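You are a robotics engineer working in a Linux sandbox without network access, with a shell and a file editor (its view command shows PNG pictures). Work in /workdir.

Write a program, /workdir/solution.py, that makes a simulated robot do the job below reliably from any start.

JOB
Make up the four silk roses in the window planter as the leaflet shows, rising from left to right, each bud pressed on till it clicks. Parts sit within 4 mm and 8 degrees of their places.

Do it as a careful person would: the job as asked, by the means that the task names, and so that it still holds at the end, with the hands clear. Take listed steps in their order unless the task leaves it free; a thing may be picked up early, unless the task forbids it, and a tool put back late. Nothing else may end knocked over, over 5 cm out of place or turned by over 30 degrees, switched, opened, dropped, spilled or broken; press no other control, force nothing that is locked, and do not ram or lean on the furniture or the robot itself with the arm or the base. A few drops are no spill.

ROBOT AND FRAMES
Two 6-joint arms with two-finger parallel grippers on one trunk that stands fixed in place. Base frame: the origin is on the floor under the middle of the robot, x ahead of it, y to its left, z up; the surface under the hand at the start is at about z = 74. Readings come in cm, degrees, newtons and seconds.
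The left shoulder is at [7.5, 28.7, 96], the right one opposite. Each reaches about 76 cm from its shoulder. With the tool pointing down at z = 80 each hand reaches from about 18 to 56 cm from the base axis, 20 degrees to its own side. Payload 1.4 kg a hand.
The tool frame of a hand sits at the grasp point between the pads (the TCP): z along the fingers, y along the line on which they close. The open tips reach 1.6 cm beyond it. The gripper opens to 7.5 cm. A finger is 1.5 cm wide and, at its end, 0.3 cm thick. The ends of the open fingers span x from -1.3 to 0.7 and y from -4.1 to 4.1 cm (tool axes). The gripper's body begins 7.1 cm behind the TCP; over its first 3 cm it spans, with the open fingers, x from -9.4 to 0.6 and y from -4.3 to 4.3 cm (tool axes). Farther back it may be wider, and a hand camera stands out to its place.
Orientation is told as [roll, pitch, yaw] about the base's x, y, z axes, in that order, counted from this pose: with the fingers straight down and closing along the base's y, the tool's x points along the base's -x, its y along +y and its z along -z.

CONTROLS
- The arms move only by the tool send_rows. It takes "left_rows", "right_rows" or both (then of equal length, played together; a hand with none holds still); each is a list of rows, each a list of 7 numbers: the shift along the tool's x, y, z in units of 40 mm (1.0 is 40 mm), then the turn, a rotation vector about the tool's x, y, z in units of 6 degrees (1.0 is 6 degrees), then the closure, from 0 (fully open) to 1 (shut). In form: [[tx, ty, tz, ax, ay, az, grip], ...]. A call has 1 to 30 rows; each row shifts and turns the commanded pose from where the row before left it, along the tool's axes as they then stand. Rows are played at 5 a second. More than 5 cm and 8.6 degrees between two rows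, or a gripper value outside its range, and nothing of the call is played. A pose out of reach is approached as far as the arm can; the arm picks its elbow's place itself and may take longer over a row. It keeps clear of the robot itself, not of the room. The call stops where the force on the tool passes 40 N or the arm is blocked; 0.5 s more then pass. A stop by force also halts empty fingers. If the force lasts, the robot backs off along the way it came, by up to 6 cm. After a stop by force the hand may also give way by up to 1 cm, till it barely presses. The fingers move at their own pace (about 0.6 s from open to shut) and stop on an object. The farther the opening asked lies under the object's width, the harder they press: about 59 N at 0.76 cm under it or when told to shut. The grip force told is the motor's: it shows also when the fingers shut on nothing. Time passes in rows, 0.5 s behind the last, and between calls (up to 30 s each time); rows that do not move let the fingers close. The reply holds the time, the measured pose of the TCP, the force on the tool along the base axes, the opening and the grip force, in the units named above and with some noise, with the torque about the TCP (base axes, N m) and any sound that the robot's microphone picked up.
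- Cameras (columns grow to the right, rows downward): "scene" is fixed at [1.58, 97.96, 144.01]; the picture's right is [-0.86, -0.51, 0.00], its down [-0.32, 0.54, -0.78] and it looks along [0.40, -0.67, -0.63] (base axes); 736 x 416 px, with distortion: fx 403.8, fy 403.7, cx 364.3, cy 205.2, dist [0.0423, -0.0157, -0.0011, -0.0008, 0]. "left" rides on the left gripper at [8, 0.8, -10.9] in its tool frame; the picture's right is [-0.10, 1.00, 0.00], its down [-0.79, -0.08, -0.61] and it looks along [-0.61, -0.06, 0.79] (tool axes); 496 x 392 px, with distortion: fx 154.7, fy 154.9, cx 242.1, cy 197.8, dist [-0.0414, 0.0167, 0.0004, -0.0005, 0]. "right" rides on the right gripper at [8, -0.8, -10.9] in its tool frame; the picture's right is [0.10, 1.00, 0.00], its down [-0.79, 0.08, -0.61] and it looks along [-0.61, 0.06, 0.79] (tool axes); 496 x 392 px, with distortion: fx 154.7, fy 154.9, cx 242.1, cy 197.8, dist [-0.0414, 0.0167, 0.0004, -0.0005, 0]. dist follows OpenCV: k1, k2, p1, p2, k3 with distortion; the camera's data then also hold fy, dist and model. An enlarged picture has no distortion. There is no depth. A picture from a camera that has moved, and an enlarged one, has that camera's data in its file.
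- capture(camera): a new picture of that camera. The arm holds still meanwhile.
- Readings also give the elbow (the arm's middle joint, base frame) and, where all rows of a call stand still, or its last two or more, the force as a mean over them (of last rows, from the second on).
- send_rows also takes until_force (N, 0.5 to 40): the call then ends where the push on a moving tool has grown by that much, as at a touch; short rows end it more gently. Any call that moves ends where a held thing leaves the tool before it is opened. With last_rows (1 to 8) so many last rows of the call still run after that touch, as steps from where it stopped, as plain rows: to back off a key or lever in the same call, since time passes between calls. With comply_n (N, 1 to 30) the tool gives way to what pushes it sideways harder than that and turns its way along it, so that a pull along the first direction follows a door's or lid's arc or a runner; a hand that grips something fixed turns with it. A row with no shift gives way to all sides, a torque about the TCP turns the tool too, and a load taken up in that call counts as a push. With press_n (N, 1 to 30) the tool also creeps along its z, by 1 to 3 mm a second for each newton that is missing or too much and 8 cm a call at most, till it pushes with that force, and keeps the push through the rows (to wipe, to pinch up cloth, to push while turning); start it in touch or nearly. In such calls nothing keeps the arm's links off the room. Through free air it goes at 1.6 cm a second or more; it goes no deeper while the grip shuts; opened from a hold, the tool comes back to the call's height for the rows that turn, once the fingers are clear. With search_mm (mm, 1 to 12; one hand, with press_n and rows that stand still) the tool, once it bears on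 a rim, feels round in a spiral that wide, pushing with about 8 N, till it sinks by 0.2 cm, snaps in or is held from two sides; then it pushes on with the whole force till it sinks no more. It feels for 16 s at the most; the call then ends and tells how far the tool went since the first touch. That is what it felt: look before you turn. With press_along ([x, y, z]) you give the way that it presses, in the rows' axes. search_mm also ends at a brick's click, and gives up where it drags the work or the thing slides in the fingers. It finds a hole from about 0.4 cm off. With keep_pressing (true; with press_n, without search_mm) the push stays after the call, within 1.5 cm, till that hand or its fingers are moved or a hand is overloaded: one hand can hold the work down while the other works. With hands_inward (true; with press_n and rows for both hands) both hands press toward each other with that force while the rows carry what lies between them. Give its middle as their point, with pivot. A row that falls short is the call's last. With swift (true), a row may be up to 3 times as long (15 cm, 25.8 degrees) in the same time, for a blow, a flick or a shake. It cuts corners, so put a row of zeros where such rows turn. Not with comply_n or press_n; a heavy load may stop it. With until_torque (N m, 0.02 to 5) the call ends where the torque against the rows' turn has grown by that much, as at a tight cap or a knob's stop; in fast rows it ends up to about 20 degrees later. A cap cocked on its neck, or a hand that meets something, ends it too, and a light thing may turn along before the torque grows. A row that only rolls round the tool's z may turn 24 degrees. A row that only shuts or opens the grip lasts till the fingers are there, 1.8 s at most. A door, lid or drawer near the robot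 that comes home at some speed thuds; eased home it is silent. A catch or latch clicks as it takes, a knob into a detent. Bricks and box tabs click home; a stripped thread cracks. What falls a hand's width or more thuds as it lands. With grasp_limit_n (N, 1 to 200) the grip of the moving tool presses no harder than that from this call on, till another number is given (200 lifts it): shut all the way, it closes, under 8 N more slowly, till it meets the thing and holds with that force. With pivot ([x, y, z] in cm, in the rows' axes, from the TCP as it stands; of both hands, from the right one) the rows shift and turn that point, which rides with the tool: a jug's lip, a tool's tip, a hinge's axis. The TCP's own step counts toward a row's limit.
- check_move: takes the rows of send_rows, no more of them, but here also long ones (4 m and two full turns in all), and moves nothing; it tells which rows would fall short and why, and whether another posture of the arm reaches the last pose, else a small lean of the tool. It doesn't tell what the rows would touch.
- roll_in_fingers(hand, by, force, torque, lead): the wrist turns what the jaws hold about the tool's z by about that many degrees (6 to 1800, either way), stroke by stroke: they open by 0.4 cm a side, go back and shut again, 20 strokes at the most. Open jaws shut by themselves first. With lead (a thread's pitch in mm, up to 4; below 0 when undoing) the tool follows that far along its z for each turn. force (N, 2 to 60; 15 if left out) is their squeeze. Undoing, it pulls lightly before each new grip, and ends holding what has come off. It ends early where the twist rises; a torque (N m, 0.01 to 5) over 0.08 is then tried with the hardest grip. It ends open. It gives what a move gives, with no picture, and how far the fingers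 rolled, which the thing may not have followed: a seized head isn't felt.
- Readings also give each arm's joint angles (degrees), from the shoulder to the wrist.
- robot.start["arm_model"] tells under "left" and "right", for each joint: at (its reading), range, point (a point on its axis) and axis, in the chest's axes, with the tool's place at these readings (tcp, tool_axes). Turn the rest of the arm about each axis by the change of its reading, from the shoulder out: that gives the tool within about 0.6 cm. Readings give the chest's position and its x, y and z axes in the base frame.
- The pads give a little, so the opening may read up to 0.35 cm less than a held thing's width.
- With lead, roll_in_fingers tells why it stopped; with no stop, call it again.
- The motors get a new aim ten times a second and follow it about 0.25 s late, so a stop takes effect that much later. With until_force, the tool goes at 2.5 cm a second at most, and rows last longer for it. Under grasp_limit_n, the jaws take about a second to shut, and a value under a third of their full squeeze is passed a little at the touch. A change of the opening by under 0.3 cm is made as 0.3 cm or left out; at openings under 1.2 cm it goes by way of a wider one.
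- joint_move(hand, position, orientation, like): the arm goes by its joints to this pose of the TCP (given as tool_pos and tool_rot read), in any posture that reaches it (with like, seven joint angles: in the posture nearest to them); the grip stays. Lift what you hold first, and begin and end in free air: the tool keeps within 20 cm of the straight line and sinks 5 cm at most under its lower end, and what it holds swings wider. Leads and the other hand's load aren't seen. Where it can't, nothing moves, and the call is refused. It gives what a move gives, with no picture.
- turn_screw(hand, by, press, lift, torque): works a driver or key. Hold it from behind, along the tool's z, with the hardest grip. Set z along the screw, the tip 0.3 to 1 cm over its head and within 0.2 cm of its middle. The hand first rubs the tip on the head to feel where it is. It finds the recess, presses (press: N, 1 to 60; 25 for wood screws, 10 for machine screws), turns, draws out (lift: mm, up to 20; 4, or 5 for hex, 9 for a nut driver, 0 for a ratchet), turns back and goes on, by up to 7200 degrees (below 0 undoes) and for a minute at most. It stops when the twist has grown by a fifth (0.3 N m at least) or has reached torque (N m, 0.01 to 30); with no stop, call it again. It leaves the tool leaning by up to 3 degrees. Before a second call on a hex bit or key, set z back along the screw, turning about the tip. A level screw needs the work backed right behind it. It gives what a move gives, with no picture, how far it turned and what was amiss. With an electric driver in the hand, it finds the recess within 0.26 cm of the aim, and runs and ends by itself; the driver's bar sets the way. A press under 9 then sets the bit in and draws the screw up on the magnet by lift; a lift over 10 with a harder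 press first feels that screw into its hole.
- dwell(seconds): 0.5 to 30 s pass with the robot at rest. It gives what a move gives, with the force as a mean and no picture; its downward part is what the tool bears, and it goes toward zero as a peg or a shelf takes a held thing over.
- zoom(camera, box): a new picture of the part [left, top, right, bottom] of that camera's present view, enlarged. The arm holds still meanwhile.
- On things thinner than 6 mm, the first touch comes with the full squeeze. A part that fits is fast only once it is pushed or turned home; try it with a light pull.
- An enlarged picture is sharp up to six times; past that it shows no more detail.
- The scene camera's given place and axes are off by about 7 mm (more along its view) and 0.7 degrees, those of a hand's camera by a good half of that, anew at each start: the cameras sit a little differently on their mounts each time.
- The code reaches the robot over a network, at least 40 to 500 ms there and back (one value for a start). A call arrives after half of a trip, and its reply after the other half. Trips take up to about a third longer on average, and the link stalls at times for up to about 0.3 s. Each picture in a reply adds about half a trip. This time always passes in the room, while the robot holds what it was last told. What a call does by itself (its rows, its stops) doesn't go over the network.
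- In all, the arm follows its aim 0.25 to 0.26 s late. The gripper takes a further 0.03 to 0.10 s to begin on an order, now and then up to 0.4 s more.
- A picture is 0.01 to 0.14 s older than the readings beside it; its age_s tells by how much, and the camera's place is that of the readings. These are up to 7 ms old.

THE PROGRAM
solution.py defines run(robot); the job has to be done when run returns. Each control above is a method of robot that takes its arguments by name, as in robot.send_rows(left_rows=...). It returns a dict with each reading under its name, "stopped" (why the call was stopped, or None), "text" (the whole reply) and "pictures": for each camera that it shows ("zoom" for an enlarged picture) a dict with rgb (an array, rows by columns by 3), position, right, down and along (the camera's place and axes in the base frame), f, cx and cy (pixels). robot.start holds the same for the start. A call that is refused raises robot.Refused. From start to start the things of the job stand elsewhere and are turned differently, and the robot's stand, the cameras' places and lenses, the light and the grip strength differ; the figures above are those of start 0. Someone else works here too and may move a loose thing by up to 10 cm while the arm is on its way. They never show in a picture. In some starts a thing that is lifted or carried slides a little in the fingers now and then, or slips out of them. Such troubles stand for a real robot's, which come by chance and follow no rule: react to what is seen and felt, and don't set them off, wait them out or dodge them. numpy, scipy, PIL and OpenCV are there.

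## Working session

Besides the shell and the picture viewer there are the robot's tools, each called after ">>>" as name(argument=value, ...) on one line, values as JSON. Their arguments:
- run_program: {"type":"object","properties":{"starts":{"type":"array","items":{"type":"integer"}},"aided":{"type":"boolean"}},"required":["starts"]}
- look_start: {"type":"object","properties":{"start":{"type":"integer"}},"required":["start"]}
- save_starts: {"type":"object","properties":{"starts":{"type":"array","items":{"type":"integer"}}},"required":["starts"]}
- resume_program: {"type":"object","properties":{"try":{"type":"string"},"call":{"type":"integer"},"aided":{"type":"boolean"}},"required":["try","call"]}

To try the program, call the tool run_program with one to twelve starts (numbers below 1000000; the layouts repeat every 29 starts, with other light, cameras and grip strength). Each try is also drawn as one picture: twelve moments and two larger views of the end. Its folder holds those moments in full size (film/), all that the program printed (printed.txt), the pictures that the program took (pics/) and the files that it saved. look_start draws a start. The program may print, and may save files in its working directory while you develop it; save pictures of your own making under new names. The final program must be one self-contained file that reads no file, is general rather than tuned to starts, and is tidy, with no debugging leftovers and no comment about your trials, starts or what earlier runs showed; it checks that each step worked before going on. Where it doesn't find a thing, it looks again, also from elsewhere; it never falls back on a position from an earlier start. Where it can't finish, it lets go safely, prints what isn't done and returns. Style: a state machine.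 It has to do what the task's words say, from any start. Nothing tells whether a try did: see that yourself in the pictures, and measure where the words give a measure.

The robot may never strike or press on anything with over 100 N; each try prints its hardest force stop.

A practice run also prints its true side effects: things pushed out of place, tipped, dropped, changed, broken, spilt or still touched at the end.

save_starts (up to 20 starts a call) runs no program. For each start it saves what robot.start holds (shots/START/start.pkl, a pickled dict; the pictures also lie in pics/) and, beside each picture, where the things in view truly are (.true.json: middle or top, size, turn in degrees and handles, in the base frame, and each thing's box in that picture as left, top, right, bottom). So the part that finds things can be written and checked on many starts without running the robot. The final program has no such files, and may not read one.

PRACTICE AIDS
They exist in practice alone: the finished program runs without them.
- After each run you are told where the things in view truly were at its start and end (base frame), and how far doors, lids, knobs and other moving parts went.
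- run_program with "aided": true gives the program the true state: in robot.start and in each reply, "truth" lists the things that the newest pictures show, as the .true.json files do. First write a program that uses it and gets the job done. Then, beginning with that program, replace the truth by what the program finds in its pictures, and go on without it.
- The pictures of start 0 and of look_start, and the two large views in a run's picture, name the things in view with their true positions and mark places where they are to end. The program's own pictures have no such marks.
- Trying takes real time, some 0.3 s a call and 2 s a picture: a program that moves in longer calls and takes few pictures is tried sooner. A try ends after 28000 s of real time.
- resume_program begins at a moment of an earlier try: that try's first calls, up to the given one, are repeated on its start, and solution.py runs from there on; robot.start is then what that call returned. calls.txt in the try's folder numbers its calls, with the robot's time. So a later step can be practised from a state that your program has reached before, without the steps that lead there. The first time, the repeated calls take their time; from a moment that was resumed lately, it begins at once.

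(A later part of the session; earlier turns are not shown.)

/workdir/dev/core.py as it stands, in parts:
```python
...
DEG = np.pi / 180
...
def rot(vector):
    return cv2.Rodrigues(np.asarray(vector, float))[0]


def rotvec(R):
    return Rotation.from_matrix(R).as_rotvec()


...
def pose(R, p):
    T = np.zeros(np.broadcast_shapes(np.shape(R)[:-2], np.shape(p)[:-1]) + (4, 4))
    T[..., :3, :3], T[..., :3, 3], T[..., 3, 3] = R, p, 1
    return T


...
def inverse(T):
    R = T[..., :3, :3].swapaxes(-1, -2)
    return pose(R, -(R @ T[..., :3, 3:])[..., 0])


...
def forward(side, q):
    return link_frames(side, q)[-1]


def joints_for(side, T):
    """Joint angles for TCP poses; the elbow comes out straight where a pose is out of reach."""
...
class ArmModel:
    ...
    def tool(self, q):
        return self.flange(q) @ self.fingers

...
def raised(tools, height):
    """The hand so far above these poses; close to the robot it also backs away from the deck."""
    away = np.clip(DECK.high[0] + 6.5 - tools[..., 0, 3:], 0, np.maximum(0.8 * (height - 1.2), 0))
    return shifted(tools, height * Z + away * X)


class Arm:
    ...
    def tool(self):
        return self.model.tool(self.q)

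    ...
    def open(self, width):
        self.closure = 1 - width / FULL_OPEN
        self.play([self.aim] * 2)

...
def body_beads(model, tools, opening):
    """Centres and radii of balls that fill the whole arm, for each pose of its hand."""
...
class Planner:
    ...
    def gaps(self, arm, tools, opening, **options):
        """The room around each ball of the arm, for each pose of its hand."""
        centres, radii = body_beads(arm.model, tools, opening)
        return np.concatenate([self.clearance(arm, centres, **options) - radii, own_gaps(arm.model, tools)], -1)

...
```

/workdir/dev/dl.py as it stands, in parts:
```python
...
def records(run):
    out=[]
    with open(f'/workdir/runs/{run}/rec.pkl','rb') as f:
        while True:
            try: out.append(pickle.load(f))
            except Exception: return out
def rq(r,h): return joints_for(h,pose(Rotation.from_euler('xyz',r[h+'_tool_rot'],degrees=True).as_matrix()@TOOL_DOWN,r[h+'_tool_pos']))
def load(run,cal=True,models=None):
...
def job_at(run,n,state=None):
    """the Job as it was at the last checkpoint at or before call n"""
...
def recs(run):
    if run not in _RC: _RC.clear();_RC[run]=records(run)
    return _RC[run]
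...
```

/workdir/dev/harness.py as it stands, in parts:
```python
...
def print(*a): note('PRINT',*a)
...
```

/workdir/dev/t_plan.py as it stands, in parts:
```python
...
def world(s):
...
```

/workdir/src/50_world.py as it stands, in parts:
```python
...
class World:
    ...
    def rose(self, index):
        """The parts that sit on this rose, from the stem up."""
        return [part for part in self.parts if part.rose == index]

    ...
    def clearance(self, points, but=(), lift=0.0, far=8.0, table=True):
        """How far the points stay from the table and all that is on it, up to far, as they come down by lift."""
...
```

```bash
cd /workdir/dev && cat > t_sync.py <<'EOF'
from dl import *
run,side,a,b=sys.argv[1],sys.argv[2],int(sys.argv[3]),int(sys.argv[4])
R=records(run);n0=pickle.load(open(f'/workdir/runs/{run}/states.pkl','rb'))[0]
S=[];f=open(f'/workdir/runs/{run}/states.pkl','rb')
while True:
    try: S.append(pickle.load(f)[:2])
    except EOFError: break
job=job_at(run,n0);arm=[x for x in job.arms if x.side==side][0];T=forward(side,arm.aim)
for i,(name,kw,r) in enumerate(R):
    n=i+n0
    if name=='send_rows' and side+'_rows' in kw:
        for row in kw[side+'_rows']:
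            row=np.array(row);T=T@pose(rot(row[3:6]*6*DEG),row[:3]*4)
        q=rq(r,side);A=joints_for(side,T);W=forward(side,q)@inverse(T)
        if a<=n<=b:
            print(n,len(kw[side+'_rows']),'q',np.round(q/DEG).astype(int),'aim-q',np.round((A-q)/DEG,1),'dpos',np.round((forward(side,q)-T)[:3,3],1),'wrot',np.round(rotvec(W[:3,:3])/DEG,1))
            ex=[l for l in r['text'].splitlines() if not l.startswith(('time','left_','right_','chest'))]
            if r['stopped'] or len(ex)>1: print('     ',ex)
        if r['stopped'] or 'out of reach' in r['text']: T=forward(side,q)
    for m,s in S:
        if m==n and a<=n<=b:
            arm=[x for x in job_at(run,n,s).arms if x.side==side][0];T=forward(side,arm.aim);print('==',s)
        elif m==n and n<a and n>a-60:
            arm=[x for x in job_at(run,n,s).arms if x.side==side][0];T=forward(side,arm.aim)
EOF
python t_sync.py 031_start150 right 657 800 | cut -c1-420 | head -90
```

```text
== CHOOSE
== PICK
659 30 q [ 43  23  91  40  33 -97] aim-q [ 0.1  0.9 -0.6 -0.6  0.5 -0.2] dpos [-0.3 -0.3  0.1] wrot [ 0.3  0.5 -0.1]
660 11 q [  59   36   96   20   43 -114] aim-q [-0.5  3.4  1.7 -1.2 -3.9  0.1] dpos [0.5 0.4 4.3] wrot [ 1.4 -5.  -1.2]
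663 15 q [  59   37   97   16   48 -116] aim-q [-1.   4.2  2.  -1.6 -8.6  1.6] dpos [0.6 0.2 6.1] wrot [-1.2 -8.7 -1.9]
664 16 q [  60   38   97   14   50 -116] aim-q [ -1.7   6.7   2.7  -1.  -13.2   2.7] dpos [1.3 0.8 9.6] wrot [ -1.1 -14.2  -2.4]
665 16 q [  60   39   97   14   50 -116] aim-q [ -2.1   8.6   3.3  -0.7 -17.    3.5] dpos [ 2.1  1.4 12.3] wrot [ -1.2 -18.7  -2.5]
667 14 q [  60   39   98   14   55 -117] aim-q [ -1.6  16.9   5.1  -6.4 -24.9   6.6] dpos [ 4.2  2.  20.5] wrot [ -3.6 -26.9  -3.3]
      ["right joints allow a turn about the tool's z of: [240.0, 0.0]", 'stops so far: 1, the hardest at 41 N', 'stopped in row 6 (right hand): the force on the tool passed its limit at 41 N (the readings are from after the stop); the commanded pose is now the measured one']
== RECOVER
668 2 q [  60   39   97   13   55 -116] aim-q [-0.   0.   0.1  0.5  0.3 -0.2] dpos [0.1 0.2 0.1] wrot [ 0.8 -0.1  0.1]
      ["right joints allow a turn about the tool's z of: [240.0, 0.0]", 'stops so far: 1, the hardest at 41 N']
669 1 q [  60   39   97   13   55 -116] aim-q [ 0.   0.  -0.1  0.6  0.1 -0.1] dpos [0.  0.1 0.1] wrot [ 0.6 -0.2  0. ]
      ["right joints allow a turn about the tool's z of: [240.0, 0.0]", 'stops so far: 1, the hardest at 41 N']
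== CHOOSE
== PICK
672 30 q [-14  -8 108  44  12 -32] aim-q [ 0.7 -6.  -1.   3.8  2.4  0.8] dpos [ 2.1 -0.3 -3.3] wrot [2.2 2.9 1.4]
      ["right joints allow a turn about the tool's z of: [160.0, -80.0]", 'stops so far: 1, the hardest at 41 N']
673 12 q [-38 -14 112  57   0   1] aim-q [-2.2 -6.3 -1.3  3.9 -0.4 -0.5] dpos [ 2.  -0.5 -2.9] wrot [2.2 2.9 1.6]
      ["right joints allow a turn about the tool's z of: [120.0, -120.0]", 'stops so far: 1, the hardest at 41 N']
== RECOVER
== SEARCH
687 21 q [31 57 45 60 -5 -4] aim-q [ 0.3 -2.2  0.4  1.5  3.8  0.1] dpos [-0.   0.9 -1.6] wrot [2.8 2.1 0.9]
      ["right joints allow a turn about the tool's z of: [120.0, -110.0]", 'stops so far: 1, the hardest at 41 N']
689 25 q [  39   35   78   68  -13 -109] aim-q [ 1.3 -1.6 -0.6  1.4  3.3  2.3] dpos [ 0.2  0.2 -1.4] wrot [2.4 2.4 0.8]
      ["right joints allow a turn about the tool's z of: [230.0, 0.0]", 'stops so far: 1, the hardest at 41 N']
691 27 q [32 56 49 59  3 26] aim-q [ 0.1 -2.4  0.5  1.5  4.5  0.7] dpos [-0.3  1.2 -1.7] wrot [3.2 2.6 1.9]
      ["right joints allow a turn about the tool's z of: [90.0, -150.0]", 'stops so far: 1, the hardest at 41 N']
693 23 q [ 27  61  44  48 -42 -52] aim-q [ 0.2 -3.3  1.6  1.5  4.  -0.6] dpos [-0.   1.  -1.6] wrot [3.1 2.3 1.2]
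      ["right joints allow a turn about the tool's z of: [30.0, -60.0]", 'stops so far: 1, the hardest at 41 N']
695 29 q [-39 -14 112  56   0   0] aim-q [-1.6 -6.5 -1.7  4.3  0.6  0.1] dpos [ 2.  -0.5 -3.1] wrot [2.8 2.6 1.9]
      ["right joints allow a turn about the tool's z of: [120.0, -120.0]", 'stops so far: 1, the hardest at 41 N']
700 2 q [-38 -14 111  57   0   0] aim-q [-2.  -6.6 -1.7  3.7  0.4 -0.6] dpos [ 2.  -0.2 -3.3] wrot [3.4 3.2 1.7]
      ["right joints allow a turn about the tool's z of: [120.0, -120.0]", 'stops so far: 1, the hardest at 41 N']
744 25 q [-65  -9 127  73 -39  84] aim-q [-4.8 -6.  -1.3  6.8 -1.5 -3.8] dpos [ 1.5 -0.5 -2.9] wrot [1.9 2.9 2.2]
      ["right joints allow a turn about the tool's z of: [30.0, -220.0]", 'stops so far: 1, the hardest at 41 N']
747 27 q [-24  16  85  67  -2   0] aim-q [-0.4 -5.8 -0.6  2.5  1.9  0.1] dpos [ 1.4  0.2 -3.5] wrot [3.3 2.8 1. ]
      ["right joints allow a turn about the tool's z of: [120.0, -120.0]", 'stops so far: 1, the hardest at 41 N']
750 17 q [-43  -8 116  56 -25 -79] aim-q [-2.2 -7.  -0.7  3.7 -0.5 -1.1] dpos [ 1.6 -0.2 -3.3] wrot [3.  3.3 1.2]
      ["right joints allow a turn about the tool's z of: [210.0, -30.0]", 'stops so far: 1, the hardest at 41 N']
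753 12 q [-15   6  96  73 -32 -27] aim-q [ 0.6 -5.3 -1.4  2.6  1.7  2. ] dpos [ 1.2 -0.3 -2.9] wrot [2.2 2.6 1.3]
      ["right joints allow a turn about the tool's z of: [150.0, -90.0]", 'stops so far: 1, the hardest at 41 N']
756 22 q [ 27 -12 127  16 -31 -80] aim-q [ 3.6 -3.5 -1.8  3.9  6.1  0.1] dpos [ 1.  -0.2 -2.1] wrot [2.8 3.1 1.1]
      ["right joints allow a turn about the tool's z of: [210.0, -30.0]", 'stops so far: 1, the hardest at 41 N']
759 14 q [ 28  32  61  64 -44 -92] aim-q [ 1.8 -1.5 -1.9  1.9  3.9  1.3] dpos [ 0.6 -0.2 -1.6] wrot [2.4 2.2 0.7]
      ["right joints allow a turn about the tool's z of: [220.0, -20.0]", 'stops so far: 1, the hardest at 41 N']
762 16 q [ 39  37  68  71  31 -73] aim-q [ 1.6 -0.8 -2.4  4.7  4.5  3.2] dpos [ 0.8  0.3 -2.6] wrot [3.1 2.9 1.4]
      ["right joints allow a turn about the tool's z of: [200.0, -40.0]", 'stops so far: 1, the hardest at 41 N']
765 12 q [ 54 -21 129  69  21 -67] aim-q [ 5.9  1.2 -3.4  6.3  3.5  7.8] dpos [ 1.2 -0.2 -1.8] wrot [2.7 2.2 1.4]
      ["right joints allow a turn about the tool's z of: [210.0, -50.0]", 'stops so far: 1, the hardest at 41 N']
768 30 q [ 51   0 101  63  30  69] aim-q [ 3.8  1.8 -4.4  6.1  5.4  4.9] dpos [ 0.6 -0.4 -1.4] wrot [3.2 2.9 1.5]
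      ["right joints allow a turn about the tool's z of: [40.0, -200.0]", 'stops so far: 1, the hardest at 41 N']
769 3 q [52  4 99 64 36 80] aim-q [ 3.3  1.6 -4.2  6.3  4.9  5.2] dpos [ 0.6 -0.3 -1.4] wrot [2.8 2.9 1.6]
      ["right joints allow a turn about the tool's z of: [30.0, -210.0]", 'stops so far: 1, the hardest at 41 N']
772 11 q [ 43   7 112  12  25  76] aim-q [ 2.4 -1.4 -1.   2.8  5.4 -0.5] dpos [ 0.7  0.2 -1.2] wrot [3.1 2.3 1.5]
      ["right joints allow a turn about the tool's z of: [40.0, -200.0]", 'stops so far: 1, the hardest at 41 N']
775 13 q [33 32 67 73 -9 73] aim-q [ 1.5 -1.2 -2.   2.8  3.8  2.3] dpos [ 0.4  0.1 -1.4] wrot [2.7 2.1 1.3]
      ["right joints allow a turn about the tool's z of: [40.0, -200.0]", 'stops so far: 1, the hardest at 41 N']
778 17 q [20 45 83 34 -4  0] aim-q [-0.2 -4.   1.4  0.8  4.2 -0.3] dpos [-0.4  1.4 -2.4] wrot [3.2 3.1 1.3]
      ["right joints allow a turn about the tool's z of: [120.0, -120.0]", 'stops so far: 1, the hardest at 41 N']
781 8 q [ -1  22 113  34 -13 -31] aim-q [ 0.4 -7.1  2.1  1.3  2.6  0.9] dpos [ 0.5  0.5 -3. ] wrot [2.3 3.5 1.1]
      ["right joints allow a turn about the tool's z of: [160.0, -80.0]", 'stops so far: 1, the hardest at 41 N']
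784 12 q [31 57 55 52  0 17] aim-q [ 0.4 -2.5  0.5  1.7  4.6  1.1] dpos [-0.1  1.  -1.8] wrot [3.4 2.4 1.9]
      ["right joints allow a turn about the tool's z of: [100.0, -140.0]", 'stops so far: 1, the hardest at 41 N']
786 24 q [ 33  55  46  77 -28 -91] aim-q [ 0.7 -2.  -0.1  1.1  3.3  1.7] dpos [ 0.1  0.5 -1.4] wrot [2.6 2.  0.9]
      ["right joints allow a turn about the tool's z of: [20.0, -20.0]", 'stops so far: 1, the hardest at 41 N']
788 30 q [55 41 62 63 28 66] aim-q [ 1.5  1.8 -4.2  4.6  4.5  2.2] dpos [ 0.1  0.1 -0.8] wrot [3.1 2.7 1.4]
      ["right joints allow a turn about the tool's z of: [50.0, -190.0]", 'stops so far: 1, the hardest at 41 N']
789 1 q [55 45 58 64 29 69] aim-q [ 1.4  1.1 -3.3  4.1  4.8  2.5] dpos [ 0.1  0.3 -0.9] wrot [2.9 3.1 1.7]
      ["right joints allow a turn about the tool's z of: [40.0, -190.0]", 'stops so far: 1, the hardest at 41 N']
791 17 q [35 38 89 35 14 45] aim-q [ 0.5 -2.4  0.3  1.8  4.1  0.4] dpos [-0.1  0.9 -1.7] wrot [2.9 2.5 1.2]
      ["right joints allow a turn about the tool's z of: [70.0, -170.0]", 'stops so far: 1, the hardest at 41 N']
== CHOOSE
== PICK
793 30 q [  55    7   97   20   38 -105] aim-q [ 3.2 -0.2 -3.   2.2  5.9 -1.2] dpos [ 1.5 -0.5 -2.5] wrot [2.  3.5 1.3]
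      ["right joints allow a turn about the tool's z of: [230.0, -10.0]", 'stops so far: 1, the hardest at 41 N']
794 13 q [  60   40   92   19   47 -114] aim-q [-0.4  3.4  1.9  2.2 -1.6  1. ] dpos [0.8 1.6 4.5] wrot [ 4.9 -4.9  0.4]
      ["right joints allow a turn about the tool's z of: [240.0, 0.0]", 'stops so far: 1, the hardest at 41 N']
797 15 q [  61   41   93   14   52 -114] aim-q [-1.1  4.1  2.   3.  -6.2  1.8] dpos [0.8 1.6 6.3] wrot [ 3.7 -9.1 -0.7]
      ["right joints allow a turn about the tool's z of: [230.0, 0.0]", 'stops so far: 1, the hardest at 41 N']
798 17 q [  61   42   93   14   54 -115] aim-q [ -1.9   6.1   3.5   4.5 -11.1   3.2] dpos [1.6 3.  9.9] wrot [  4.6 -15.3  -0.6]
      ["right joints allow a turn about the tool's z of: [230.0, 0.0]", 'stops so far: 1, the hardest at 41 N']
799 16 q [  61   43   93   15   54 -115] aim-q [ -2.3   7.3   4.9   4.9 -14.6   4.5] dpos [ 2.6  4.2 12.2] wrot [  4.4 -19.7   0.2]
      ["right joints allow a turn about the tool's z of: [230.0, 0.0]", 'stops so far: 1, the hardest at 41 N']
== RECOVER
```

```bash
cd /workdir && python ctx.py 031_start150 607 680 | cut -c1-200 | head -70; cat src/70_plan.py
```

```text
== THREAD call 607 t 1352 cpu 1 done 11
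thread -0.70 [ 0.32 -0.2   0.83] [ 0.2 -0.1  3.3]
 tremble [-0.06 -0.13  0.03] [ 0.5 -0.2 -0.3]
thread -1.30 [-0.02 -0.06  0.06] [0.  0.  0.1]
thread -2.20 [-0.11 -0.14  0.14] [-0.4 -0.3  1.1]
thread -3.70 [-0.01 -0.18  0.26] [0.2 0.6 2.3]
 see <0.59 5.4/8.6 d0.14 #1> [ 0.   -0.02 -0.03]
 measure <0.59 5.4/8.6 d0.14 #2>
hold [ 0.27 -2.15  0.55] at [-0.22 -0.02  0.84] 3.32
== RELEASE call 613 t 1365 cpu 2 done 11
== CHECK call 616 t 1370 cpu 2 done 11
 pair <0.12 1.1/8.1 d0.15 #3> <0.90 20.8/22.6 d0.12 #4> [0.09 0.52 1.25] [0.04 0.05 0.18] sight [13.75 -1.77 -3.35]
 see <0.20 2.0/9.1 d0.15 #5> [0.1  0.69 0.37]
sits None None
PRINT check: the calyx doesn't show on its seat
== RECOVER call 618 t 1370 cpu 2 done 11
== CHECK call 620 t 1372 cpu 2 done 11
viewpoint right 9.55 [  1.47 -18.52   9.25]
twist <0.25 2.4/9.1 d0.15 #6> 38.13 [0. 0. 0. 0. 0. 0. 0. 0.]
 pair <0.08 0.6/7.5 d0.15 #7> <0.90 20.5/22.4 d0.12 #8> [0.13 0.86 1.16] [0.03 0.01 0.16] sight [13.71 -1.66 -3.39]
 see <0.17 1.8/9.8 d0.15 #9> [0.12 0.64 1.21]
sits None None
PRINT check: the calyx doesn't show on its seat
== RECOVER call 623 t 1374 cpu 3 done 11
== CHECK call 625 t 1377 cpu 3 done 11
viewpoint right 10.62 [  9.59 -17.11   5.74]
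twist <0.27 2.1/7.4 d0.15 #10> -6.92 [0. 0. 0. 0. 0. 0. 0. 0.]
 pair <0.08 0.6/7.6 d0.15 #11> <0.90 20.6/22.5 d0.12 #12> [0.14 0.85 1.16] [ 0.03 -0.    0.15] sight [13.71 -1.65 -3.39]
 see <0.20 1.9/9.2 d0.15 #13> [0.08 0.64 0.29]
sits None None
PRINT check: the calyx doesn't show on its seat
== RECOVER call 628 t 1379 cpu 3 done 11
== CHECK call 630 t 1382 cpu 3 done 11
viewpoint right 12.34 [ -6.14 -30.12   7.23]
twist <0.47 1.7/3.1 d0.15 #14> 21.73 [0. 0. 0. 0. 0. 0. 0. 0.]
 pair <0.08 0.6/7.5 d0.15 #15> <0.89 20.7/22.7 d0.12 #16> [0.11 0.84 1.15] [ 0.02 -0.01  0.16] sight [13.74 -1.66 -3.39]
 see <0.19 1.9/9.6 d0.15 #17> [0.12 0.62 1.24]
sits None None
PRINT check: the calyx doesn't show on its seat
== RECOVER call 633 t 1384 cpu 4 done 11
planter there <0.00 0.0/0.0 d0.15 #18>
planter there <0.86 3.4/3.5 d0.14 #19>
== SEARCH call 637 t 1386 cpu 4 done 11
viewpoint left 9.56 [-13.93  -2.6   25.58]
viewpoint left 10.02 [-9.02 14.23 24.37]
viewpoint right 10.07 [  3.4  -20.15  23.57]
viewpoint right 11.15 [-10.28 -14.49  19.46]
best calyx <0.62 2.7/4.9 5.3/6.5 3.4/5.7 0.8/2.3 d0.04 #20> [44.42  3.96 79.89] -0.13
closer 1 [44.8  4.1 81. ]
viewpoint right 9.49 [-7.48 -9.38 17.7 ]
viewpoint right 10.42 [  4.99 -14.8   22.04]
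viewpoint left 10.61 [-14.29  15.31  23.36]
viewpoint left 11.57 [-17.98  -2.89  14.87]
best calyx <0.48 4.1/6.7 0.1/4.2 4.1/6.6 1.4/4.6 4.4/6.7 d0.05 #21> [44.28  3.92 80.05] 0.00
found calyx [44.28  3.92 80.05] 45.41 <0.48 4.1/6.7 0.1/4.2 4.1/6.6 1.4/4.6 4.4/6.7 d0.05 #21>
== CHOOSE call 657 t 1449 cpu 13 done 11
choose calyx [44.28  3.92 80.05] tilt 45.41 right 29.21
== PICK call 657 t 1449 cpu 19 done 11
planter there <0.77 3.0/3.4 d0.07 #22>
confirm <0.77 4.5/5.4 d0.17 #23> [-0.16  0.01 -0.02]
confirm <0.46 1.8/3.4 d0.17 #24> [-0.34  0.09 -0.03]
STOP time: 1488.1
left_tool_pos: [18.66, 52.27, 103.58]
left_tool_rot: [-0.2, -29.9, 60.5]
left_ft_force: [-0.4, -1.2, -0.3]
left_wrist_torque: [0.02, -0.02, 0.0]
left_gripper_width: 7.5
left_finger_force: 0.0
left_joint angles: [-60.5, -20.1, 0.0, 110.6, 59.7, 89.
PRINT pick: the right arm was stopped: stopped in row 6 (right hand): the force on the tool passed its limit at 41 N (the readings are from after the 
# ---------------------------------------------------------------------------------------------
# Planning: free ways, viewpoints and grasps
# ---------------------------------------------------------------------------------------------

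SPINS = spun(np.arange(30) * 12 * DEG)
GRIP_POINTS = {(-0.25, 0, 0.8): 0.0, (-0.05, 0, 1.25): 3.0}           # in the tool frame, each with its cost
TUCKED = np.array([-20, 110, 60, 0, 0]) * DEG
HOVER = 6.0                              # how high a hand waits over a grasp
REGRASP_COST, ROUGH_GRASP_COST = 4.0, 35.0
FINGER_BEADS = 44                        # the first so many of the hand's balls are its fingers'


def hand_beads(opening):
    """Balls (centre in the tool frame, radius) that fill the fingers, the gripper and the camera."""
    heights, back, front, _ = np.array(FINGER_SECTIONS[::-1]).T
    beads = []
    for z, count in ((1.45, 3), (0.9, 3), (0.2, 3), (-0.7, 3), (-1.8, 3), (-3.2, 3), (-5.2, 4)):
        r = 0.15 + 0.15 * (1.45 - z)
        across = np.linspace(np.interp(z, heights, back) + r, np.interp(z, heights, front) - r, count)
        beads += [(x, side * (opening / 2 + r), z, r) for x in across for side in (-1, 1)]
    beads += [(x, y, -8.3, 2.2) for x in (-7.8, -4.4, -1.0) for y in (-2.8, 0, 2.8)]
    beads += [(-4.4, 0, z, 3.6) for z in (-12, -16.5)] + [(x, 0, -12, 1.0) for x in (0.3, 1.8, 3.3, 4.8, 6.3)]
    return np.array(beads + [(8.65, 0, -11.9, 1.9)])


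def body_beads(model, tools, opening):
    """Centres and radii of balls that fill the whole arm, for each pose of its hand."""
    shoulder, elbow, pitch, _, _ = link_frames(model.side, model.posture(tools), model.flaws)
    hand = hand_beads(opening)
    links = [transform(shoulder, np.outer([15, 20.5, 26], Z)), transform(elbow, np.outer([7, 13, 19, 25], Z)),
             transform(pitch, [(0, 0, 4), (-4, 0, WRIST_LINK), (-7.5, 0, WRIST_LINK)])]
    return np.concatenate([transform(tools, hand[:, :3]), *links], -2), np.r_[hand[:, 3], np.full(10, 4.2)]


def own_gaps(model, tools):
    """The room between the hand and the robot's body, both truly and as the robot reckons it from its readings."""
    shoulder, *_, read = link_frames(model.side, model.posture(tools) - model.errors[:6])
    beads, upper_arm = hand_beads(FULL_OPEN), Block(np.eye(4), [-4.7, -4.7, 0], [4.7, 4.7, UPPER_ARM], 4.7)
    distances = [block.distance(transform(hand, beads[:, :3])) for block in ROBOT_BLOCKS for hand in (read, tools)]
    distances.append(upper_arm.distance(transform(inverse(shoulder) @ read, beads[:, :3])))
    return (np.min(distances, 0) - beads[:, 3]).min(-1, keepdims=True) - 1.0


def seat_spins(shape):
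    """The turns, against the planter, with which a part may sit on its rose."""
    return SPINS[::15] @ spun(LEAF_HEADING) if shape is SPRIG else SPINS


@functools.cache
def grasps_of(shape):
    """Poses of the hand in the part's frame, by spin and by kind, and what each costs (infinite: it won't do)."""
    kinds = [(pose(R, height * Z - R @ point), cost + extra) for height, extra in shape.grip_heights.items()
             for point, cost in GRIP_POINTS.items() for R in about(1, np.arange(-180, 180, 9) * DEG) @ TOOL_DOWN]
    spins, costs = SPINS, np.tile([cost for _, cost in kinds], (len(SPINS), 1))
    if shape is CALYX:                   # the pads take it by its sepals' tips, most surely by three
        tips = 1.8 * about(2, np.arange(5) * 72 * DEG)[:, :, 1] @ SPINS[:, :3, :3]
        x, y = tips[..., 0], tips[..., 1]
        touched = (y > y.max(1, keepdims=True) - 0.05) | (y < y.min(1, keepdims=True) + 0.05)
        spins = SPINS @ pose(np.eye(3), np.outer(np.mean(x, 1, where=touched), X))
        costs[touched.sum(1) < 3] += 3.5
    grasps = spins[:, None] @ np.array([grasp for grasp, _ in kinds])
    jutting = shape.skin[norm(shape.skin[:, :2]) > shape.grip_width / 2 + 0.17]
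    if len(jutting):
        beads = hand_beads(shape.grip_width)
        gaps = cKDTree(jutting).query(transform(grasps, beads[:, :3]), distance_upper_bound=4)[0] - beads[:, 3]
        costs += np.where(gaps.min(-1) > 0.1, 30 * np.maximum(0.45 - gaps.min(-1), 0), np.inf)
    return grasps, costs


class Planner:
    def __init__(self, world, arms):
        self.world, self.arms, self.random = world, arms, np.random.default_rng(0)

    def clearance(self, arm, points, other_tool=None, **options):
        """How far the points are from all things and, given the pose of its hand, from the other arm."""
        gaps = self.world.clearance(points, **options)
        if other_tool is not None:
            centres, radii = body_beads(arm.other.model, other_tool, arm.other.opening)
            for group in (radii < 3, radii > 3):
                balls = cKDTree(centres[..., group, :].reshape(-1, 3))
                distances, nearest = balls.query(points, distance_upper_bound=14)
                gaps = np.minimum(gaps, distances - 1.7 * radii[group][nearest % group.sum()])
        return gaps

    def gaps(self, arm, tools, opening, **options):
        """The room around each ball of the arm, for each pose of its hand."""
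        centres, radii = body_beads(arm.model, tools, opening)
        return np.concatenate([self.clearance(arm, centres, **options) - radii, own_gaps(arm.model, tools)], -1)

    def in_the_way(self, arm, tool):
        """Whether the other arm stands near the direct way to this pose of the hand."""
        way = arm.model.tool(np.linspace(arm.q, arm.model.joints(tool), 9)[2:])
        centres, radii = body_beads(arm.model, way, FULL_OPEN)
        others, _ = body_beads(arm.other.model, arm.other.tool, FULL_OPEN)
        return (cKDTree(others).query(centres)[0] - radii).min() < 11

    def route(self, arm, goal):
        """Joint readings along a free way to the goal, over raised postures where need be; None if there is none."""
        def detours(q):
            tucked = np.r_[q[0], TUCKED]
            higher = shifted(arm.model.tool(q), np.outer([4, 9, 16], Z))
            return [q, *arm.model.joints(higher)[arm.model.slack(higher) > DEG], (q + tucked) / 2, tucked,
                    *(q - np.outer([10, 22, 35], np.eye(6)[1]) * DEG)]

        def steps(a, b):
            return np.linspace(a, b, int(abs(a - b).max() / (2 * DEG)) + 2)[1:]

        def room(path):
            tools = arm.model.tool(path)
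            gaps = self.gaps(arm, tools, arm.opening, other_tool=arm.other.tool).min(1)
            if arm.part:
                load = transform(tools @ arm.hold, arm.part.shape.marrow)
                gaps = np.minimum(gaps, self.clearance(arm, load, other_tool=arm.other.tool).min(1))
            return gaps

        def cost(a, b):
            gaps = room(steps(a, b))
            return len(gaps) + 2 * (np.maximum(3.5 - gaps, 0) ** 2).sum() + 500 * np.maximum(0.6 - gaps, 0).sum()

        starts, ends = ([(cost(q, via), via) for via in detours(q)] for q in (arm.q, goal))
        pairs = [(out + back, a, b) for out, a in starts for back, b in ends]
        least, path = np.inf, None
        for known, a, b in sorted(pairs, key=lambda pair: pair[0]):
            if known + len(steps(a, b)) < least and (total := known + cost(a, b)) < least:
                least, path = total, np.concatenate([steps(arm.q, a), steps(a, b), steps(b, goal)])
        gaps = room(path)
        return path if gaps.min() > min(gaps[0], gaps[-1], 0) - 0.3 else None

    def viewpoint(self, arm, point, distance, slope, tried, drawback=None, but=(), other_tool=None):
        """Cost and pose of the hand for a clear look down at the point, at about this distance and slope.

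        The look is to differ from those from the places tried; drawback tells what else each place costs.
        """
        low, high = [-np.pi, slope - 15 * DEG, 1, -50 * DEG, 0], [np.pi, slope + 20 * DEG, 2.6, 50 * DEG, 80 * DEG]
        bearing, dip, stretch, turn, pitch = self.random.uniform(low, high, (16000, 5)).T
        eyes = point - (distance * stretch)[:, None] * (about(2, bearing) @ about(1, dip) @ X)
        R, camera = about(2, bearing + turn) @ about(1, -pitch) @ TOOL_DOWN, arm.model.camera_in_tool()
        tools = pose(R, eyes - R @ camera[:3, 3])
        local = transform(inverse(tools @ camera), point)
        column, row = local[:, :2].T / np.maximum(local[:, 2], 1e-3)
        usable = (abs(column) < 0.8) & (row > -0.85) & (row < -0.4) & (arm.model.slack(tools) > 5 * DEG)
        tools, eyes, costs = tools[usable], eyes[usable], (1.5 * stretch + ((dip - slope) / (25 * DEG)) ** 2)[usable]
        for eye in tried:
            costs += 2.5 * np.exp(-(angle_between(eyes - point, eye - point) / (25 * DEG)) ** 2)
        other_tool = arm.other.tool if other_tool is None else other_tool
        lines = point + unit(eyes - point)[:, None] * np.r_[-12:0:3, 3:distance:1.5][:, None]
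        costs += 0.6 * np.clip(2.5 - self.clearance(arm, lines, other_tool, but=but), 0, 2.5).sum(1)
        costs += drawback(eyes) if drawback else 0
        costs[self.gaps(arm, tools, FULL_OPEN, other_tool=other_tool).min(1) < 2.5] = np.inf
        return (costs.min(), tools[costs.argmin()]) if usable.any() else (np.inf, None)

    def hand_costs(self, arm, tools, opening, lift, but=()):
        """What it costs to come down from so high to each pose of the hand; infinite where it can't be done."""
        costs = np.full(tools.shape[:-2], np.inf)
        slack = np.minimum(arm.model.slack(tools), arm.model.slack(raised(tools, lift)))
        usable = (slack > 1.5 * DEG) & (tools[..., 2, 2] < 0.1)
        tools = tools[usable]
        eyes = transform(tools, arm.model.camera_in_tool()[:3, 3]) + Z
        unseen = sum(block.crossed(eyes, transform(tools, Z))
                     for block in (self.world.planter, self.world.rack, DECK_SHADE))
        gaps = self.gaps(arm, tools, opening, but=but, lift=lift, far=6.0)
        for height in np.linspace(0, lift, 5)[1:]:
            close = gaps[:, -1] < 6
            gaps[close, -1:] = np.minimum(gaps[close, -1:], own_gaps(arm.model, raised(tools[close], height)))
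        gaps[:, FINGER_BEADS:] -= 0.3
        tight = np.where(gaps.min(1) > -0.2, 10 * (np.maximum(0.7 - gaps, 0) ** 3).sum(1), np.inf)
        strained = 8 * DEG / slack[usable] + (4 * DEG / slack[usable]) ** 2
        costs[usable] = strained + (tools[:, 2, 1] / 0.35) ** 2 + 2 * unseen + tight
        return costs

    def fitting_costs(self, arm, part, rose, tools):
        """The same at the part's seat. A hand that leans outward sees best, but its soft wrist can't press far out."""
        costs = self.hand_costs(arm, tools, part.shape.open_width, part.shape.hover, [part, *self.world.rose(rose)[:1]])
        lean = np.arctan2(-tools[..., 2, 0], -tools[..., 2, 2]) / DEG
        best, leeway = (15, 10) if part.shape is CALYX else (32, 20)         # seen square on, it may tilt either way
        costs += np.where(lean > -12, ((lean - best) / leeway) ** 2 + (np.minimum(lean, 0) / 7) ** 2, np.inf)
        if part.shape is BUD:
            lever = norm(tools[..., :2, :3] @ (WRIST_TO_TCP + (WRIST_LINK + 0.8) * Z))
            costs += 0.6 * np.maximum(lever - 11, 0) ** 2
        return costs

    def seats(self, part, rose):
        return self.world.mouth(rose, part.shape) @ shifted(seat_spins(part.shape), -part.shape.depth * Z)

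    def grasp_costs(self, part, T, but=()):
        """By arm, spin and kind, the cost of each grasp of the part at T."""
        grasps, own = grasps_of(part.shape)
        costs = np.array([own, own])
        for arm, cost in zip(self.arms, costs):
            cost[own < np.inf] += self.hand_costs(arm, T @ grasps[own < np.inf], part.shape.open_width, HOVER, but)
        return costs

    def direct_costs(self, part, rose):
        """By arm, spin and kind of grasp, the cost of fitting the part to the rose."""
        tools = self.seats(part, rose)[0] @ grasps_of(part.shape)[0]
        costs = np.array([self.fitting_costs(arm, part, rose, tools) for arm in self.arms])
        return best_of_alike(costs, len(seat_spins(part.shape)))

    def rests(self, part, direct, lying):
        """Poses in which the part may be set down, the cost from each on, and that of each grasp by way of them."""
        shape, poses, costs = part.shape, [], []
        own, count = np.nan_to_num(grasps_of(shape)[1], posinf=1e3), len(seat_spins(shape))
        for spot in self.world.free_spots(part, 6) if shape not in STEMS else ():
            for tilt in (0, np.pi)[:1 + lying]:
                T = shifted(turned(about(0, tilt), shape.middle), spot)
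                first = self.grasp_costs(part, T, [part])
                poses += list(T @ SPINS)
                costs += [np.roll(first - own, -k, 1) + own for k in range(len(SPINS))]
        for spot in self.world.free_spots(part, 4) if lying or shape in STEMS else ():
            for R in SPINS[::3, :3, :3] @ shape.lying:
                T = pose(R, spot - R @ shape.middle * [1, 1, 0] - (shape.skin @ R[2]).min() * Z)
                poses += list(T @ SPINS[::len(SPINS) // count])
                costs += [self.grasp_costs(part, T, [part])] * count
        poses, costs = np.array(poses), best_of_alike(np.array(costs), count)
        costs[self.world.clearance(transform(poses, shape.marrow), [part], table=False).min(1) < 1.2] = np.inf
        by_rest = np.inf
        for _ in range(3):
            onward = (costs + np.minimum(direct, by_rest)).min((1, 2, 3)) + REGRASP_COST
            by_rest = (costs + onward[:, None, None, None]).min(0)
        return poses, onward, by_rest

    def shut_in(self):
        """Each loose part that will be far harder to reach once the roses stand, with the rose that it may go on."""
        later = Planner(copy.copy(self.world), self.arms)
        later.world.parts = []
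        for index, part in enumerate(self.world.parts):
            if part.T is not None and part.shape not in STEMS:
                later.world.parts.append(part)
                if (cost := later.grasp_costs(part, part.T).min() - 5) > 0:
                    if cost > self.grasp_costs(part, part.T).min():
                        yield index % 4, part
                later.world.parts.pop()
            later.world.parts.append(replace(part, T=later.seats(part, index % 4)[0], rose=index % 4))

    def rough_grasp(self, part, tried):
        """Cost, part, arm and grasp for taking a part by its middle, however it lies, to get it out of a corner."""
        shape = part.shape
        T = pose(np.eye(3), part.middle - min(shape.grip_heights, key=shape.grip_heights.get) * Z)
        tools = T @ grasps_of(shape)[0]
        costs = self.grasp_costs(part, T, [part]) + repeat_costs(tools, tried) + ROUGH_GRASP_COST
        side, spin, kind = np.unravel_index(costs.argmin(), costs.shape)
        return costs.min(), part, self.arms[side], inverse(part.T) @ tools[spin, kind]

    def best_grasp(self, parts, rose, tried, aside):
        """Cost, part, arm and grasp for bringing one of these like parts to the rose, with aside by way of the table.

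        The hand's pose is to differ from those tried.
        """
        direct, plans = self.direct_costs(parts[0], rose), []
        here = {part: self.grasp_costs(part, part.T) + repeat_costs(part.T @ grasps_of(part.shape)[0], tried)
                for part in parts}
        for regrasp, lying in ((False, False), (True, False), (True, True))[aside:]:
            for part in parts:
                costs = here[part] + (self.rests(part, direct, lying)[2] if regrasp else direct)
                side, spin, kind = np.unravel_index(costs.argmin(), costs.shape)
                plans.append((costs.min(), part, self.arms[side], grasps_of(part.shape)[0][spin, kind]))
            best = min(plans, key=lambda plan: plan[0])
            if best[0] < here[best[1]].min() + direct.min() + REGRASP_COST * (1 + 2 * regrasp):
                break
        if here[best[1]].min() > ROUGH_GRASP_COST:
            best = min(best, self.rough_grasp(best[1], tried), key=lambda plan: plan[0])
        return best

    def best_place(self, arm, rose, aside):
        """The pose to which the held part goes next, and whether that is its seat on the rose (never with aside)."""
        part, grasp = arm.part, inverse(arm.hold)
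        seats, direct = self.seats(part, rose), self.direct_costs(part, rose)
        costs = self.fitting_costs(arm, part, rose, seats @ grasp)
        best = np.inf if aside else costs.min() - 1, seats[costs.argmin()], True
        for lying in (False, True):
            if best[0] < direct.min() + REGRASP_COST * (1 + 2 * lying):
                break
            poses, onward, _ = self.rests(part, direct, lying)
            beads = hand_beads(part.shape.open_width)
            drops = np.maximum(TABLE_Z + 0.2 - (transform(poses @ grasp, beads[:, :3])[..., 2] - beads[:, 3]).min(1), 0)
            poses = shifted(poses, np.outer(drops, Z))
            costs = np.minimum(onward, 1e3) + 30 * drops
            costs += self.hand_costs(arm, poses @ grasp, part.shape.open_width, HOVER)
            best = min(best, (costs.min(), poses[costs.argmin()], False), key=lambda place: place[0])
        if best[0] == np.inf:
            raise Trouble(f"there is no place for the {part}")
        return best[1:]


def repeat_costs(tools, tried):
    """What it costs that each pose of the hand is like those tried."""
    changes = (inverse(tool) @ tools - np.eye(4) for tool in tried)
    return sum(4 * np.exp(-((change / [0.5, 0.5, 0.5, 3]) ** 2).sum((-1, -2))) for change in changes)


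def best_of_alike(costs, count):
    """For costs by spin and kind, the least among the count spins that come to the same."""
    folded = costs.reshape(*costs.shape[:-2], count, -1, costs.shape[-1])
    return np.broadcast_to(folded.min(-3, keepdims=True), folded.shape).reshape(costs.shape).copy()
```

```bash
cd /workdir/dev && cat > t_blk.py <<'EOF'
from dl import *
run='031_start150';job=job_at(run,657,'PICK');arm=job.arms[1];R=recs(run)
for n in (660,663,665,667,794,797,799):
    q=rq(R[n-607][2],'right');T=arm.model.tool(q)
    c,r=body_beads(arm.model,T,R[n-607][2]['right_gripper_width'])
    g=job.world.clearance(c)-r
    o=np.argsort(g)[:4]
    print(n,T[:3,3],[(int(i),round(g[i],2),c[i].round(1).tolist(),round(r[i],1)) for i in o],R[n-607][2]['right_ft_force'],R[n-607][2]['right_wrist_torque'])
print(len(c))
for k in range(4): print([ (str(p),p.T[:3,3]) for p in job.world.rose(k)])
print(job.world.planter.T)
T=job.part.T@job.grasp;print(T)
print(job.planner.gaps(arm,np.array([T,raised(T,6)]),5,lift=0).min(1),job.planner.gaps(arm,np.array([T]),5,lift=6).min(1))
EOF
python t_blk.py; ls ../runs/031_start150/ | head -50; sed -n 1,140p ../src/50_world.py
```

```text
660 [43.82  4.2  91.15] [(25, np.float64(-0.19), [39.8, 2.3, 89.4], np.float64(0.6)), (19, np.float64(0.3), [41.3, 2.1, 89.5], np.float64(0.5)), (31, np.float64(0.6), [37.6, 2.7, 89.0], np.float64(0.8)), (33, np.float64(0.62), [39.0, 2.1, 90.7], np.float64(0.8))] [-2.9, -1.7, 10.4] [-0.21, 0.56, 0.02]
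663 [44.04  4.12 91.35] [(25, np.float64(-0.27), [40.1, 2.2, 89.4], np.float64(0.6)), (31, np.float64(0.28), [38.0, 2.6, 88.8], np.float64(0.8)), (19, np.float64(0.51), [41.6, 2.0, 89.6], np.float64(0.5)), (33, np.float64(0.59), [39.3, 2.0, 90.7], np.float64(0.8))] [-7.9, -4.1, 13.8] [-0.39, 0.8, 0.01]
665 [44.18  3.71 90.77] [(25, np.float64(-0.25), [40.3, 1.8, 88.8], np.float64(0.6)), (33, np.float64(0.03), [39.4, 1.7, 90.0], np.float64(0.8)), (19, np.float64(0.41), [41.8, 1.6, 89.0], np.float64(0.5)), (6, np.float64(0.53), [45.1, 6.4, 89.9], np.float64(0.2))] [-12.9, -5.0, 27.8] [-0.64, 1.58, 0.16]
667 [44.15  3.11 91.99] [(31, np.float64(-0.0), [38.3, 1.7, 89.0], np.float64(0.8)), (25, np.float64(0.5), [40.4, 1.2, 89.8], np.float64(0.6)), (33, np.float64(1.16), [39.4, 1.2, 91.0], np.float64(0.8)), (18, np.float64(1.32), [43.4, 6.5, 90.8], np.float64(0.5))] [-2.1, -0.3, 5.0] [-0.16, 0.31, -0.02]
794 [44.14  5.61 91.12] [(25, np.float64(-0.17), [40.2, 3.8, 89.2], np.float64(0.6)), (13, np.float64(0.09), [42.8, 3.4, 89.4], np.float64(0.3)), (21, np.float64(0.11), [42.3, 3.2, 90.3], np.float64(0.5)), (19, np.float64(0.2), [41.7, 3.5, 89.4], np.float64(0.5))] [-6.2, -4.7, 12.3] [-0.22, 0.7, -0.05]
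797 [44.21  5.8  91.28] [(25, np.float64(-0.23), [40.4, 4.0, 89.1], np.float64(0.6)), (21, np.float64(-0.12), [42.4, 3.4, 90.3], np.float64(0.5)), (13, np.float64(-0.11), [43.0, 3.6, 89.5], np.float64(0.3)), (19, np.float64(-0.05), [41.9, 3.8, 89.3], np.float64(0.5))] [-7.2, -3.2, 14.6] [-0.4, 0.73, -0.09]
799 [44.07  4.92 90.05] [(33, np.float64(-0.64), [39.3, 2.9, 89.1], np.float64(0.8)), (19, np.float64(-0.3), [41.7, 2.8, 88.3], np.float64(0.5)), (27, np.float64(0.06), [41.0, 2.7, 89.3], np.float64(0.6)), (25, np.float64(0.25), [40.3, 3.0, 87.9], np.float64(0.6))] [-7.2, 0.0, 28.0] [-0.7, 1.33, -0.04]
71
[('short stem', array([50.97, 26.78, 75.47])), ('leaf sprig', array([50.97, 26.78, 81.27])), ('calyx', array([50.97, 26.78, 85.27]))]
[('middle stem', array([48.19, 19.28, 75.47])), ('leaf sprig', array([48.19, 19.28, 83.27])), ('calyx', array([48.19, 19.28, 87.27]))]
[('tall stem', array([45.41, 11.77, 75.47])), ('leaf sprig', array([45.41, 11.77, 85.27])), ('calyx', array([45.41, 11.77, 89.27]))]
[('tallest stem', array([42.63,  4.27, 75.47])), ('leaf sprig', array([42.63,  4.27, 87.27]))]
[[-0.35  0.94  0.   46.8 ]
 [-0.94 -0.35  0.   15.53]
 [ 0.   -0.    1.   74.07]
 [ 0.    0.    0.    1.  ]]
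[[ 0.67 -0.23  0.71 43.48]
 [-0.26 -0.96 -0.07  3.89]
 [ 0.7  -0.13 -0.7  81.67]
 [ 0.    0.    0.    1.  ]]
[0.2  0.08] [0.08]
calls.txt
f1.jpg
f10.jpg
f11.jpg
f12.jpg
f13.jpg
f14.jpg
f15.jpg
f16.jpg
f17.jpg
f18.jpg
f19.jpg
f2.jpg
f20.jpg
f21.jpg
f22.jpg
f23.jpg
f24.jpg
f25.jpg
f26.jpg
f27.jpg
f28.jpg
f29.jpg
f3.jpg
f30.jpg
f31.jpg
f32.jpg
f33.jpg
f34.jpg
f35.jpg
f36.jpg
f37.jpg
f38.jpg
f39.jpg
f4.jpg
f40.jpg
f41.jpg
f42.jpg
f43.jpg
f44.jpg
f45.jpg
f46.jpg
f47.jpg
f48.jpg
f49.jpg
f5.jpg
f50.jpg
f51.jpg
f6.jpg
f7.jpg
# ---------------------------------------------------------------------------------------------
# The map of the table
# ---------------------------------------------------------------------------------------------

class Block:
    """A box, from low to high in the frame T, whose edges may be rounded."""
    rounding = 0  #DEV

    def __init__(self, T, low, high, rounding=0.0):
        self.T, self.low, self.high, self.rounding = T, np.array(low, float), np.array(high, float), rounding
        self.corners = transform(T, corners(low, high))

    def distance(self, points):
        local = transform(inverse(self.T), points)
        beyond = np.maximum(local - self.high, self.low - local) + self.rounding
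        return norm(np.maximum(beyond, 0)) + np.minimum(beyond.max(-1), 0) - self.rounding

    def crossed(self, starts, ends):
        """Whether the lines from starts to ends pass through it."""
        starts, ends = transform(inverse(self.T), starts), transform(inverse(self.T), ends)
        a, b = ((side - starts) / (ends - starts + 1e-9) for side in (self.low, self.high))
        return np.maximum(np.minimum(a, b).max(-1), 0) < np.minimum(np.maximum(a, b).min(-1), 1)


@dataclass(eq=False)
class Part:
    shape: Shape
    colour: int
    T: np.ndarray = None                 # None while it is lost or in a hand
    rose: int = None                     # which rose it is part of, once it sits there

    def __str__(self):
        return COLOUR_NAMES[self.colour] + self.shape.name

    @property
    def middle(self):
        return transform(self.T, self.shape.middle)

    def pieces(self):
        return self.shape.pieces(self.colour)

    def like(self, other):
        return (self.shape, self.colour) == (other.shape, other.colour)


STANDING = [1e-4, 1e-4, 0.3, 0.6, 0.6, 0.3]                        # spreads for fit_outline
ON_TABLE = [1e-4, 1e-4, 0.05, 0.6, 0.6, 0.05]
LEANING = [1.5 * DEG, 1.5 * DEG, 1e-4, 0.5, 0.5, 0.15]
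ANYHOW = [0.4, 0.4, 0.4, 0.6, 0.6, 0.6]
RESTARTS = [about(axis, angle * DEG) for angle in (180, 90, -90, 30, -30, 180) for axis in range(3)]
# The robot's deck, which overhangs the table's edge, its mast and the columns under its shoulders.
DECK = Block(np.eye(4), [-20, -42.4, 79.5], [15.5, 42.4, 85])
DECK_SHADE = Block(np.eye(4), [-20, -43.6, 80], [16.7, 43.6, 86.2])  # all that it hides, with its trim
ROBOT_BLOCKS = [DECK, Block(np.eye(4), [-12, -6, 0], [4, 6, 200]),
                *(Block(pose(np.eye(3), top), [-5.6, -5.6, -20], [5.6, 5.6, 5.6], 5.6) for top in SHOULDER.values())]


def colour_share(labels, colour):
    """For labels (views by places), how far the views agree that each place has the colour."""
    yes = (labels == colour).sum(0)
    no = ((labels == PLAIN) | (labels == WOOD) & (colour != WOOD)).sum(0)
    return yes / (yes + 1.5 * no + 0.8) * (yes > 1)


def plan_view(views, z, cell, low=WORK_LOW, high=WORK_HIGH):
    """A grid over the table at height z, and each view's labels on it."""
    x, y = np.meshgrid(*(np.arange(a, b, cell) for a, b in zip(low, high)), indexing="ij")
    grid = np.stack([x, y, np.full(x.shape, z)], -1)
    labels = np.full((len(views), *x.shape), HIDDEN, np.uint8)
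    for view, own in zip(views, labels):
        to_camera = view.T[:3, :3].T @ np.array([cell * Y, cell * X, grid[0, 0] - view.eye]).T
        warped = cv2.warpPerspective(view.labels, view.K @ to_camera, x.shape[::-1], borderValue=HIDDEN,
                                     flags=cv2.INTER_NEAREST | cv2.WARP_INVERSE_MAP)
        depth = x * view.T[0, 2] + y * view.T[1, 2] + view.depth(z * Z)
        np.copyto(own, warped, where=(depth > 2) & (depth < 62))
    return grid, labels


def match_figure(share, grid, centres, half):
    """Finds rectangles of these half sizes and centres, in a row from left to right, in a plan view.

    Returns how well they stand out and their pose on the table.
    """
    cell = norm(grid[1, 0] - grid[0, 0])
    steps = np.arange(-int(15 / cell), int(15 / cell) + 1) * cell
    offsets = np.stack(np.meshgrid(steps, steps, indexing="ij"), -1)
    best = -1, None
    for R in about(2, np.arange(-150, -29, 2) * DEG):
        beyond = np.min([np.maximum(*(abs(offsets @ R[:2, :2] - centre) - half).T).T for centre in centres], 0)
        inside, border = np.clip(0.5 - beyond / cell, 0, 1), (beyond > 0) & (beyond < 1.2)
        kernel = (inside / inside.sum() - 0.6 * border / border.sum()).astype(np.float32)
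        scores = cv2.filter2D(share.astype(np.float32) ** 2, -1, kernel, borderType=cv2.BORDER_REPLICATE)
        if scores.max() > best[0]:
            best = scores.max(), pose(R, [*grid.reshape(-1, 3)[scores.argmax(), :2], TABLE_Z])
    return best


def best_views(views, point, count):
    """Views that show the point large, from directions that differ."""
    views = [view for view in views if view.label_at(point) != HIDDEN]
    merit = np.array([view.f ** 0.5 / norm(point - view.eye) for view in views])
    chosen = []
    while len(chosen) < min(count, len(views)):
        chosen.append(views[merit.argmax()])
        merit[merit.argmax()] = -1
        merit *= [min(0.3 + angle_between(view.eye - point, chosen[-1].eye - point), 1) for view in views]
    return chosen


def views_of(views, ends):
    """The best views of either end of a long thing."""
    return list(dict.fromkeys(view for end in ends for view in best_views(views, end, 4)))


def guess_poses(shape, anchors, share, grid):
    """A few unlike poses, each with its score, in which the shape just fills the places that have its colour."""
    cell, origin = norm(grid[1, 0, 0] - grid[0, 0, 0]), grid[0, 0, 0]
    turns, anchor = shape.attitudes(), shape.body[0].mean(0)
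    strides = np.array(share.strides) // share.itemsize
    inside, outside = (np.rint((points - anchor) @ turns.swapaxes(1, 2) / cell).astype(int) @ strides
                       for points in (shape.marrow, shape.halo))
    scores = np.array([share.take(inside + index, mode="clip").mean(1)
                       - share.take(outside + index, mode="clip").mean(1) / 2
                       for index in np.rint((anchors - origin) / cell).astype(int) @ strides])
    lowest = anchors[:, 2:] + (turns[:, 2] @ (shape.skin - anchor).T).min(1) - TABLE_Z
    scores *= (lowest > -0.6) & (lowest < PLANTER_HEIGHT + 0.5)
    poses, scores, guesses = pose(turns, anchors[scores.argmax(0)] - turns @ anchor), scores.max(0), []
    for kind in (turns[:, 2, 2] > 0.999, turns[:, 2, 2] < -0.999, True, True, True):
        best = (scores * kind).argmax()
        guesses.append((scores[best], shape, poses[best]))
        scores = scores * (angle_between(turns[:, :, 2], turns[best, :, 2]) > 35 * DEG)
    return guesses


class World:
    """Where things are."""

    def __init__(self):
        self.parts = [Part(shape, GREEN) for shape in STEMS + [SPRIG] * 4 + [CALYX] * 4]
        self.parts += [Part(shape, colour) for shape in (RING, BUD) for colour in ROSE_COLOURS]
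```

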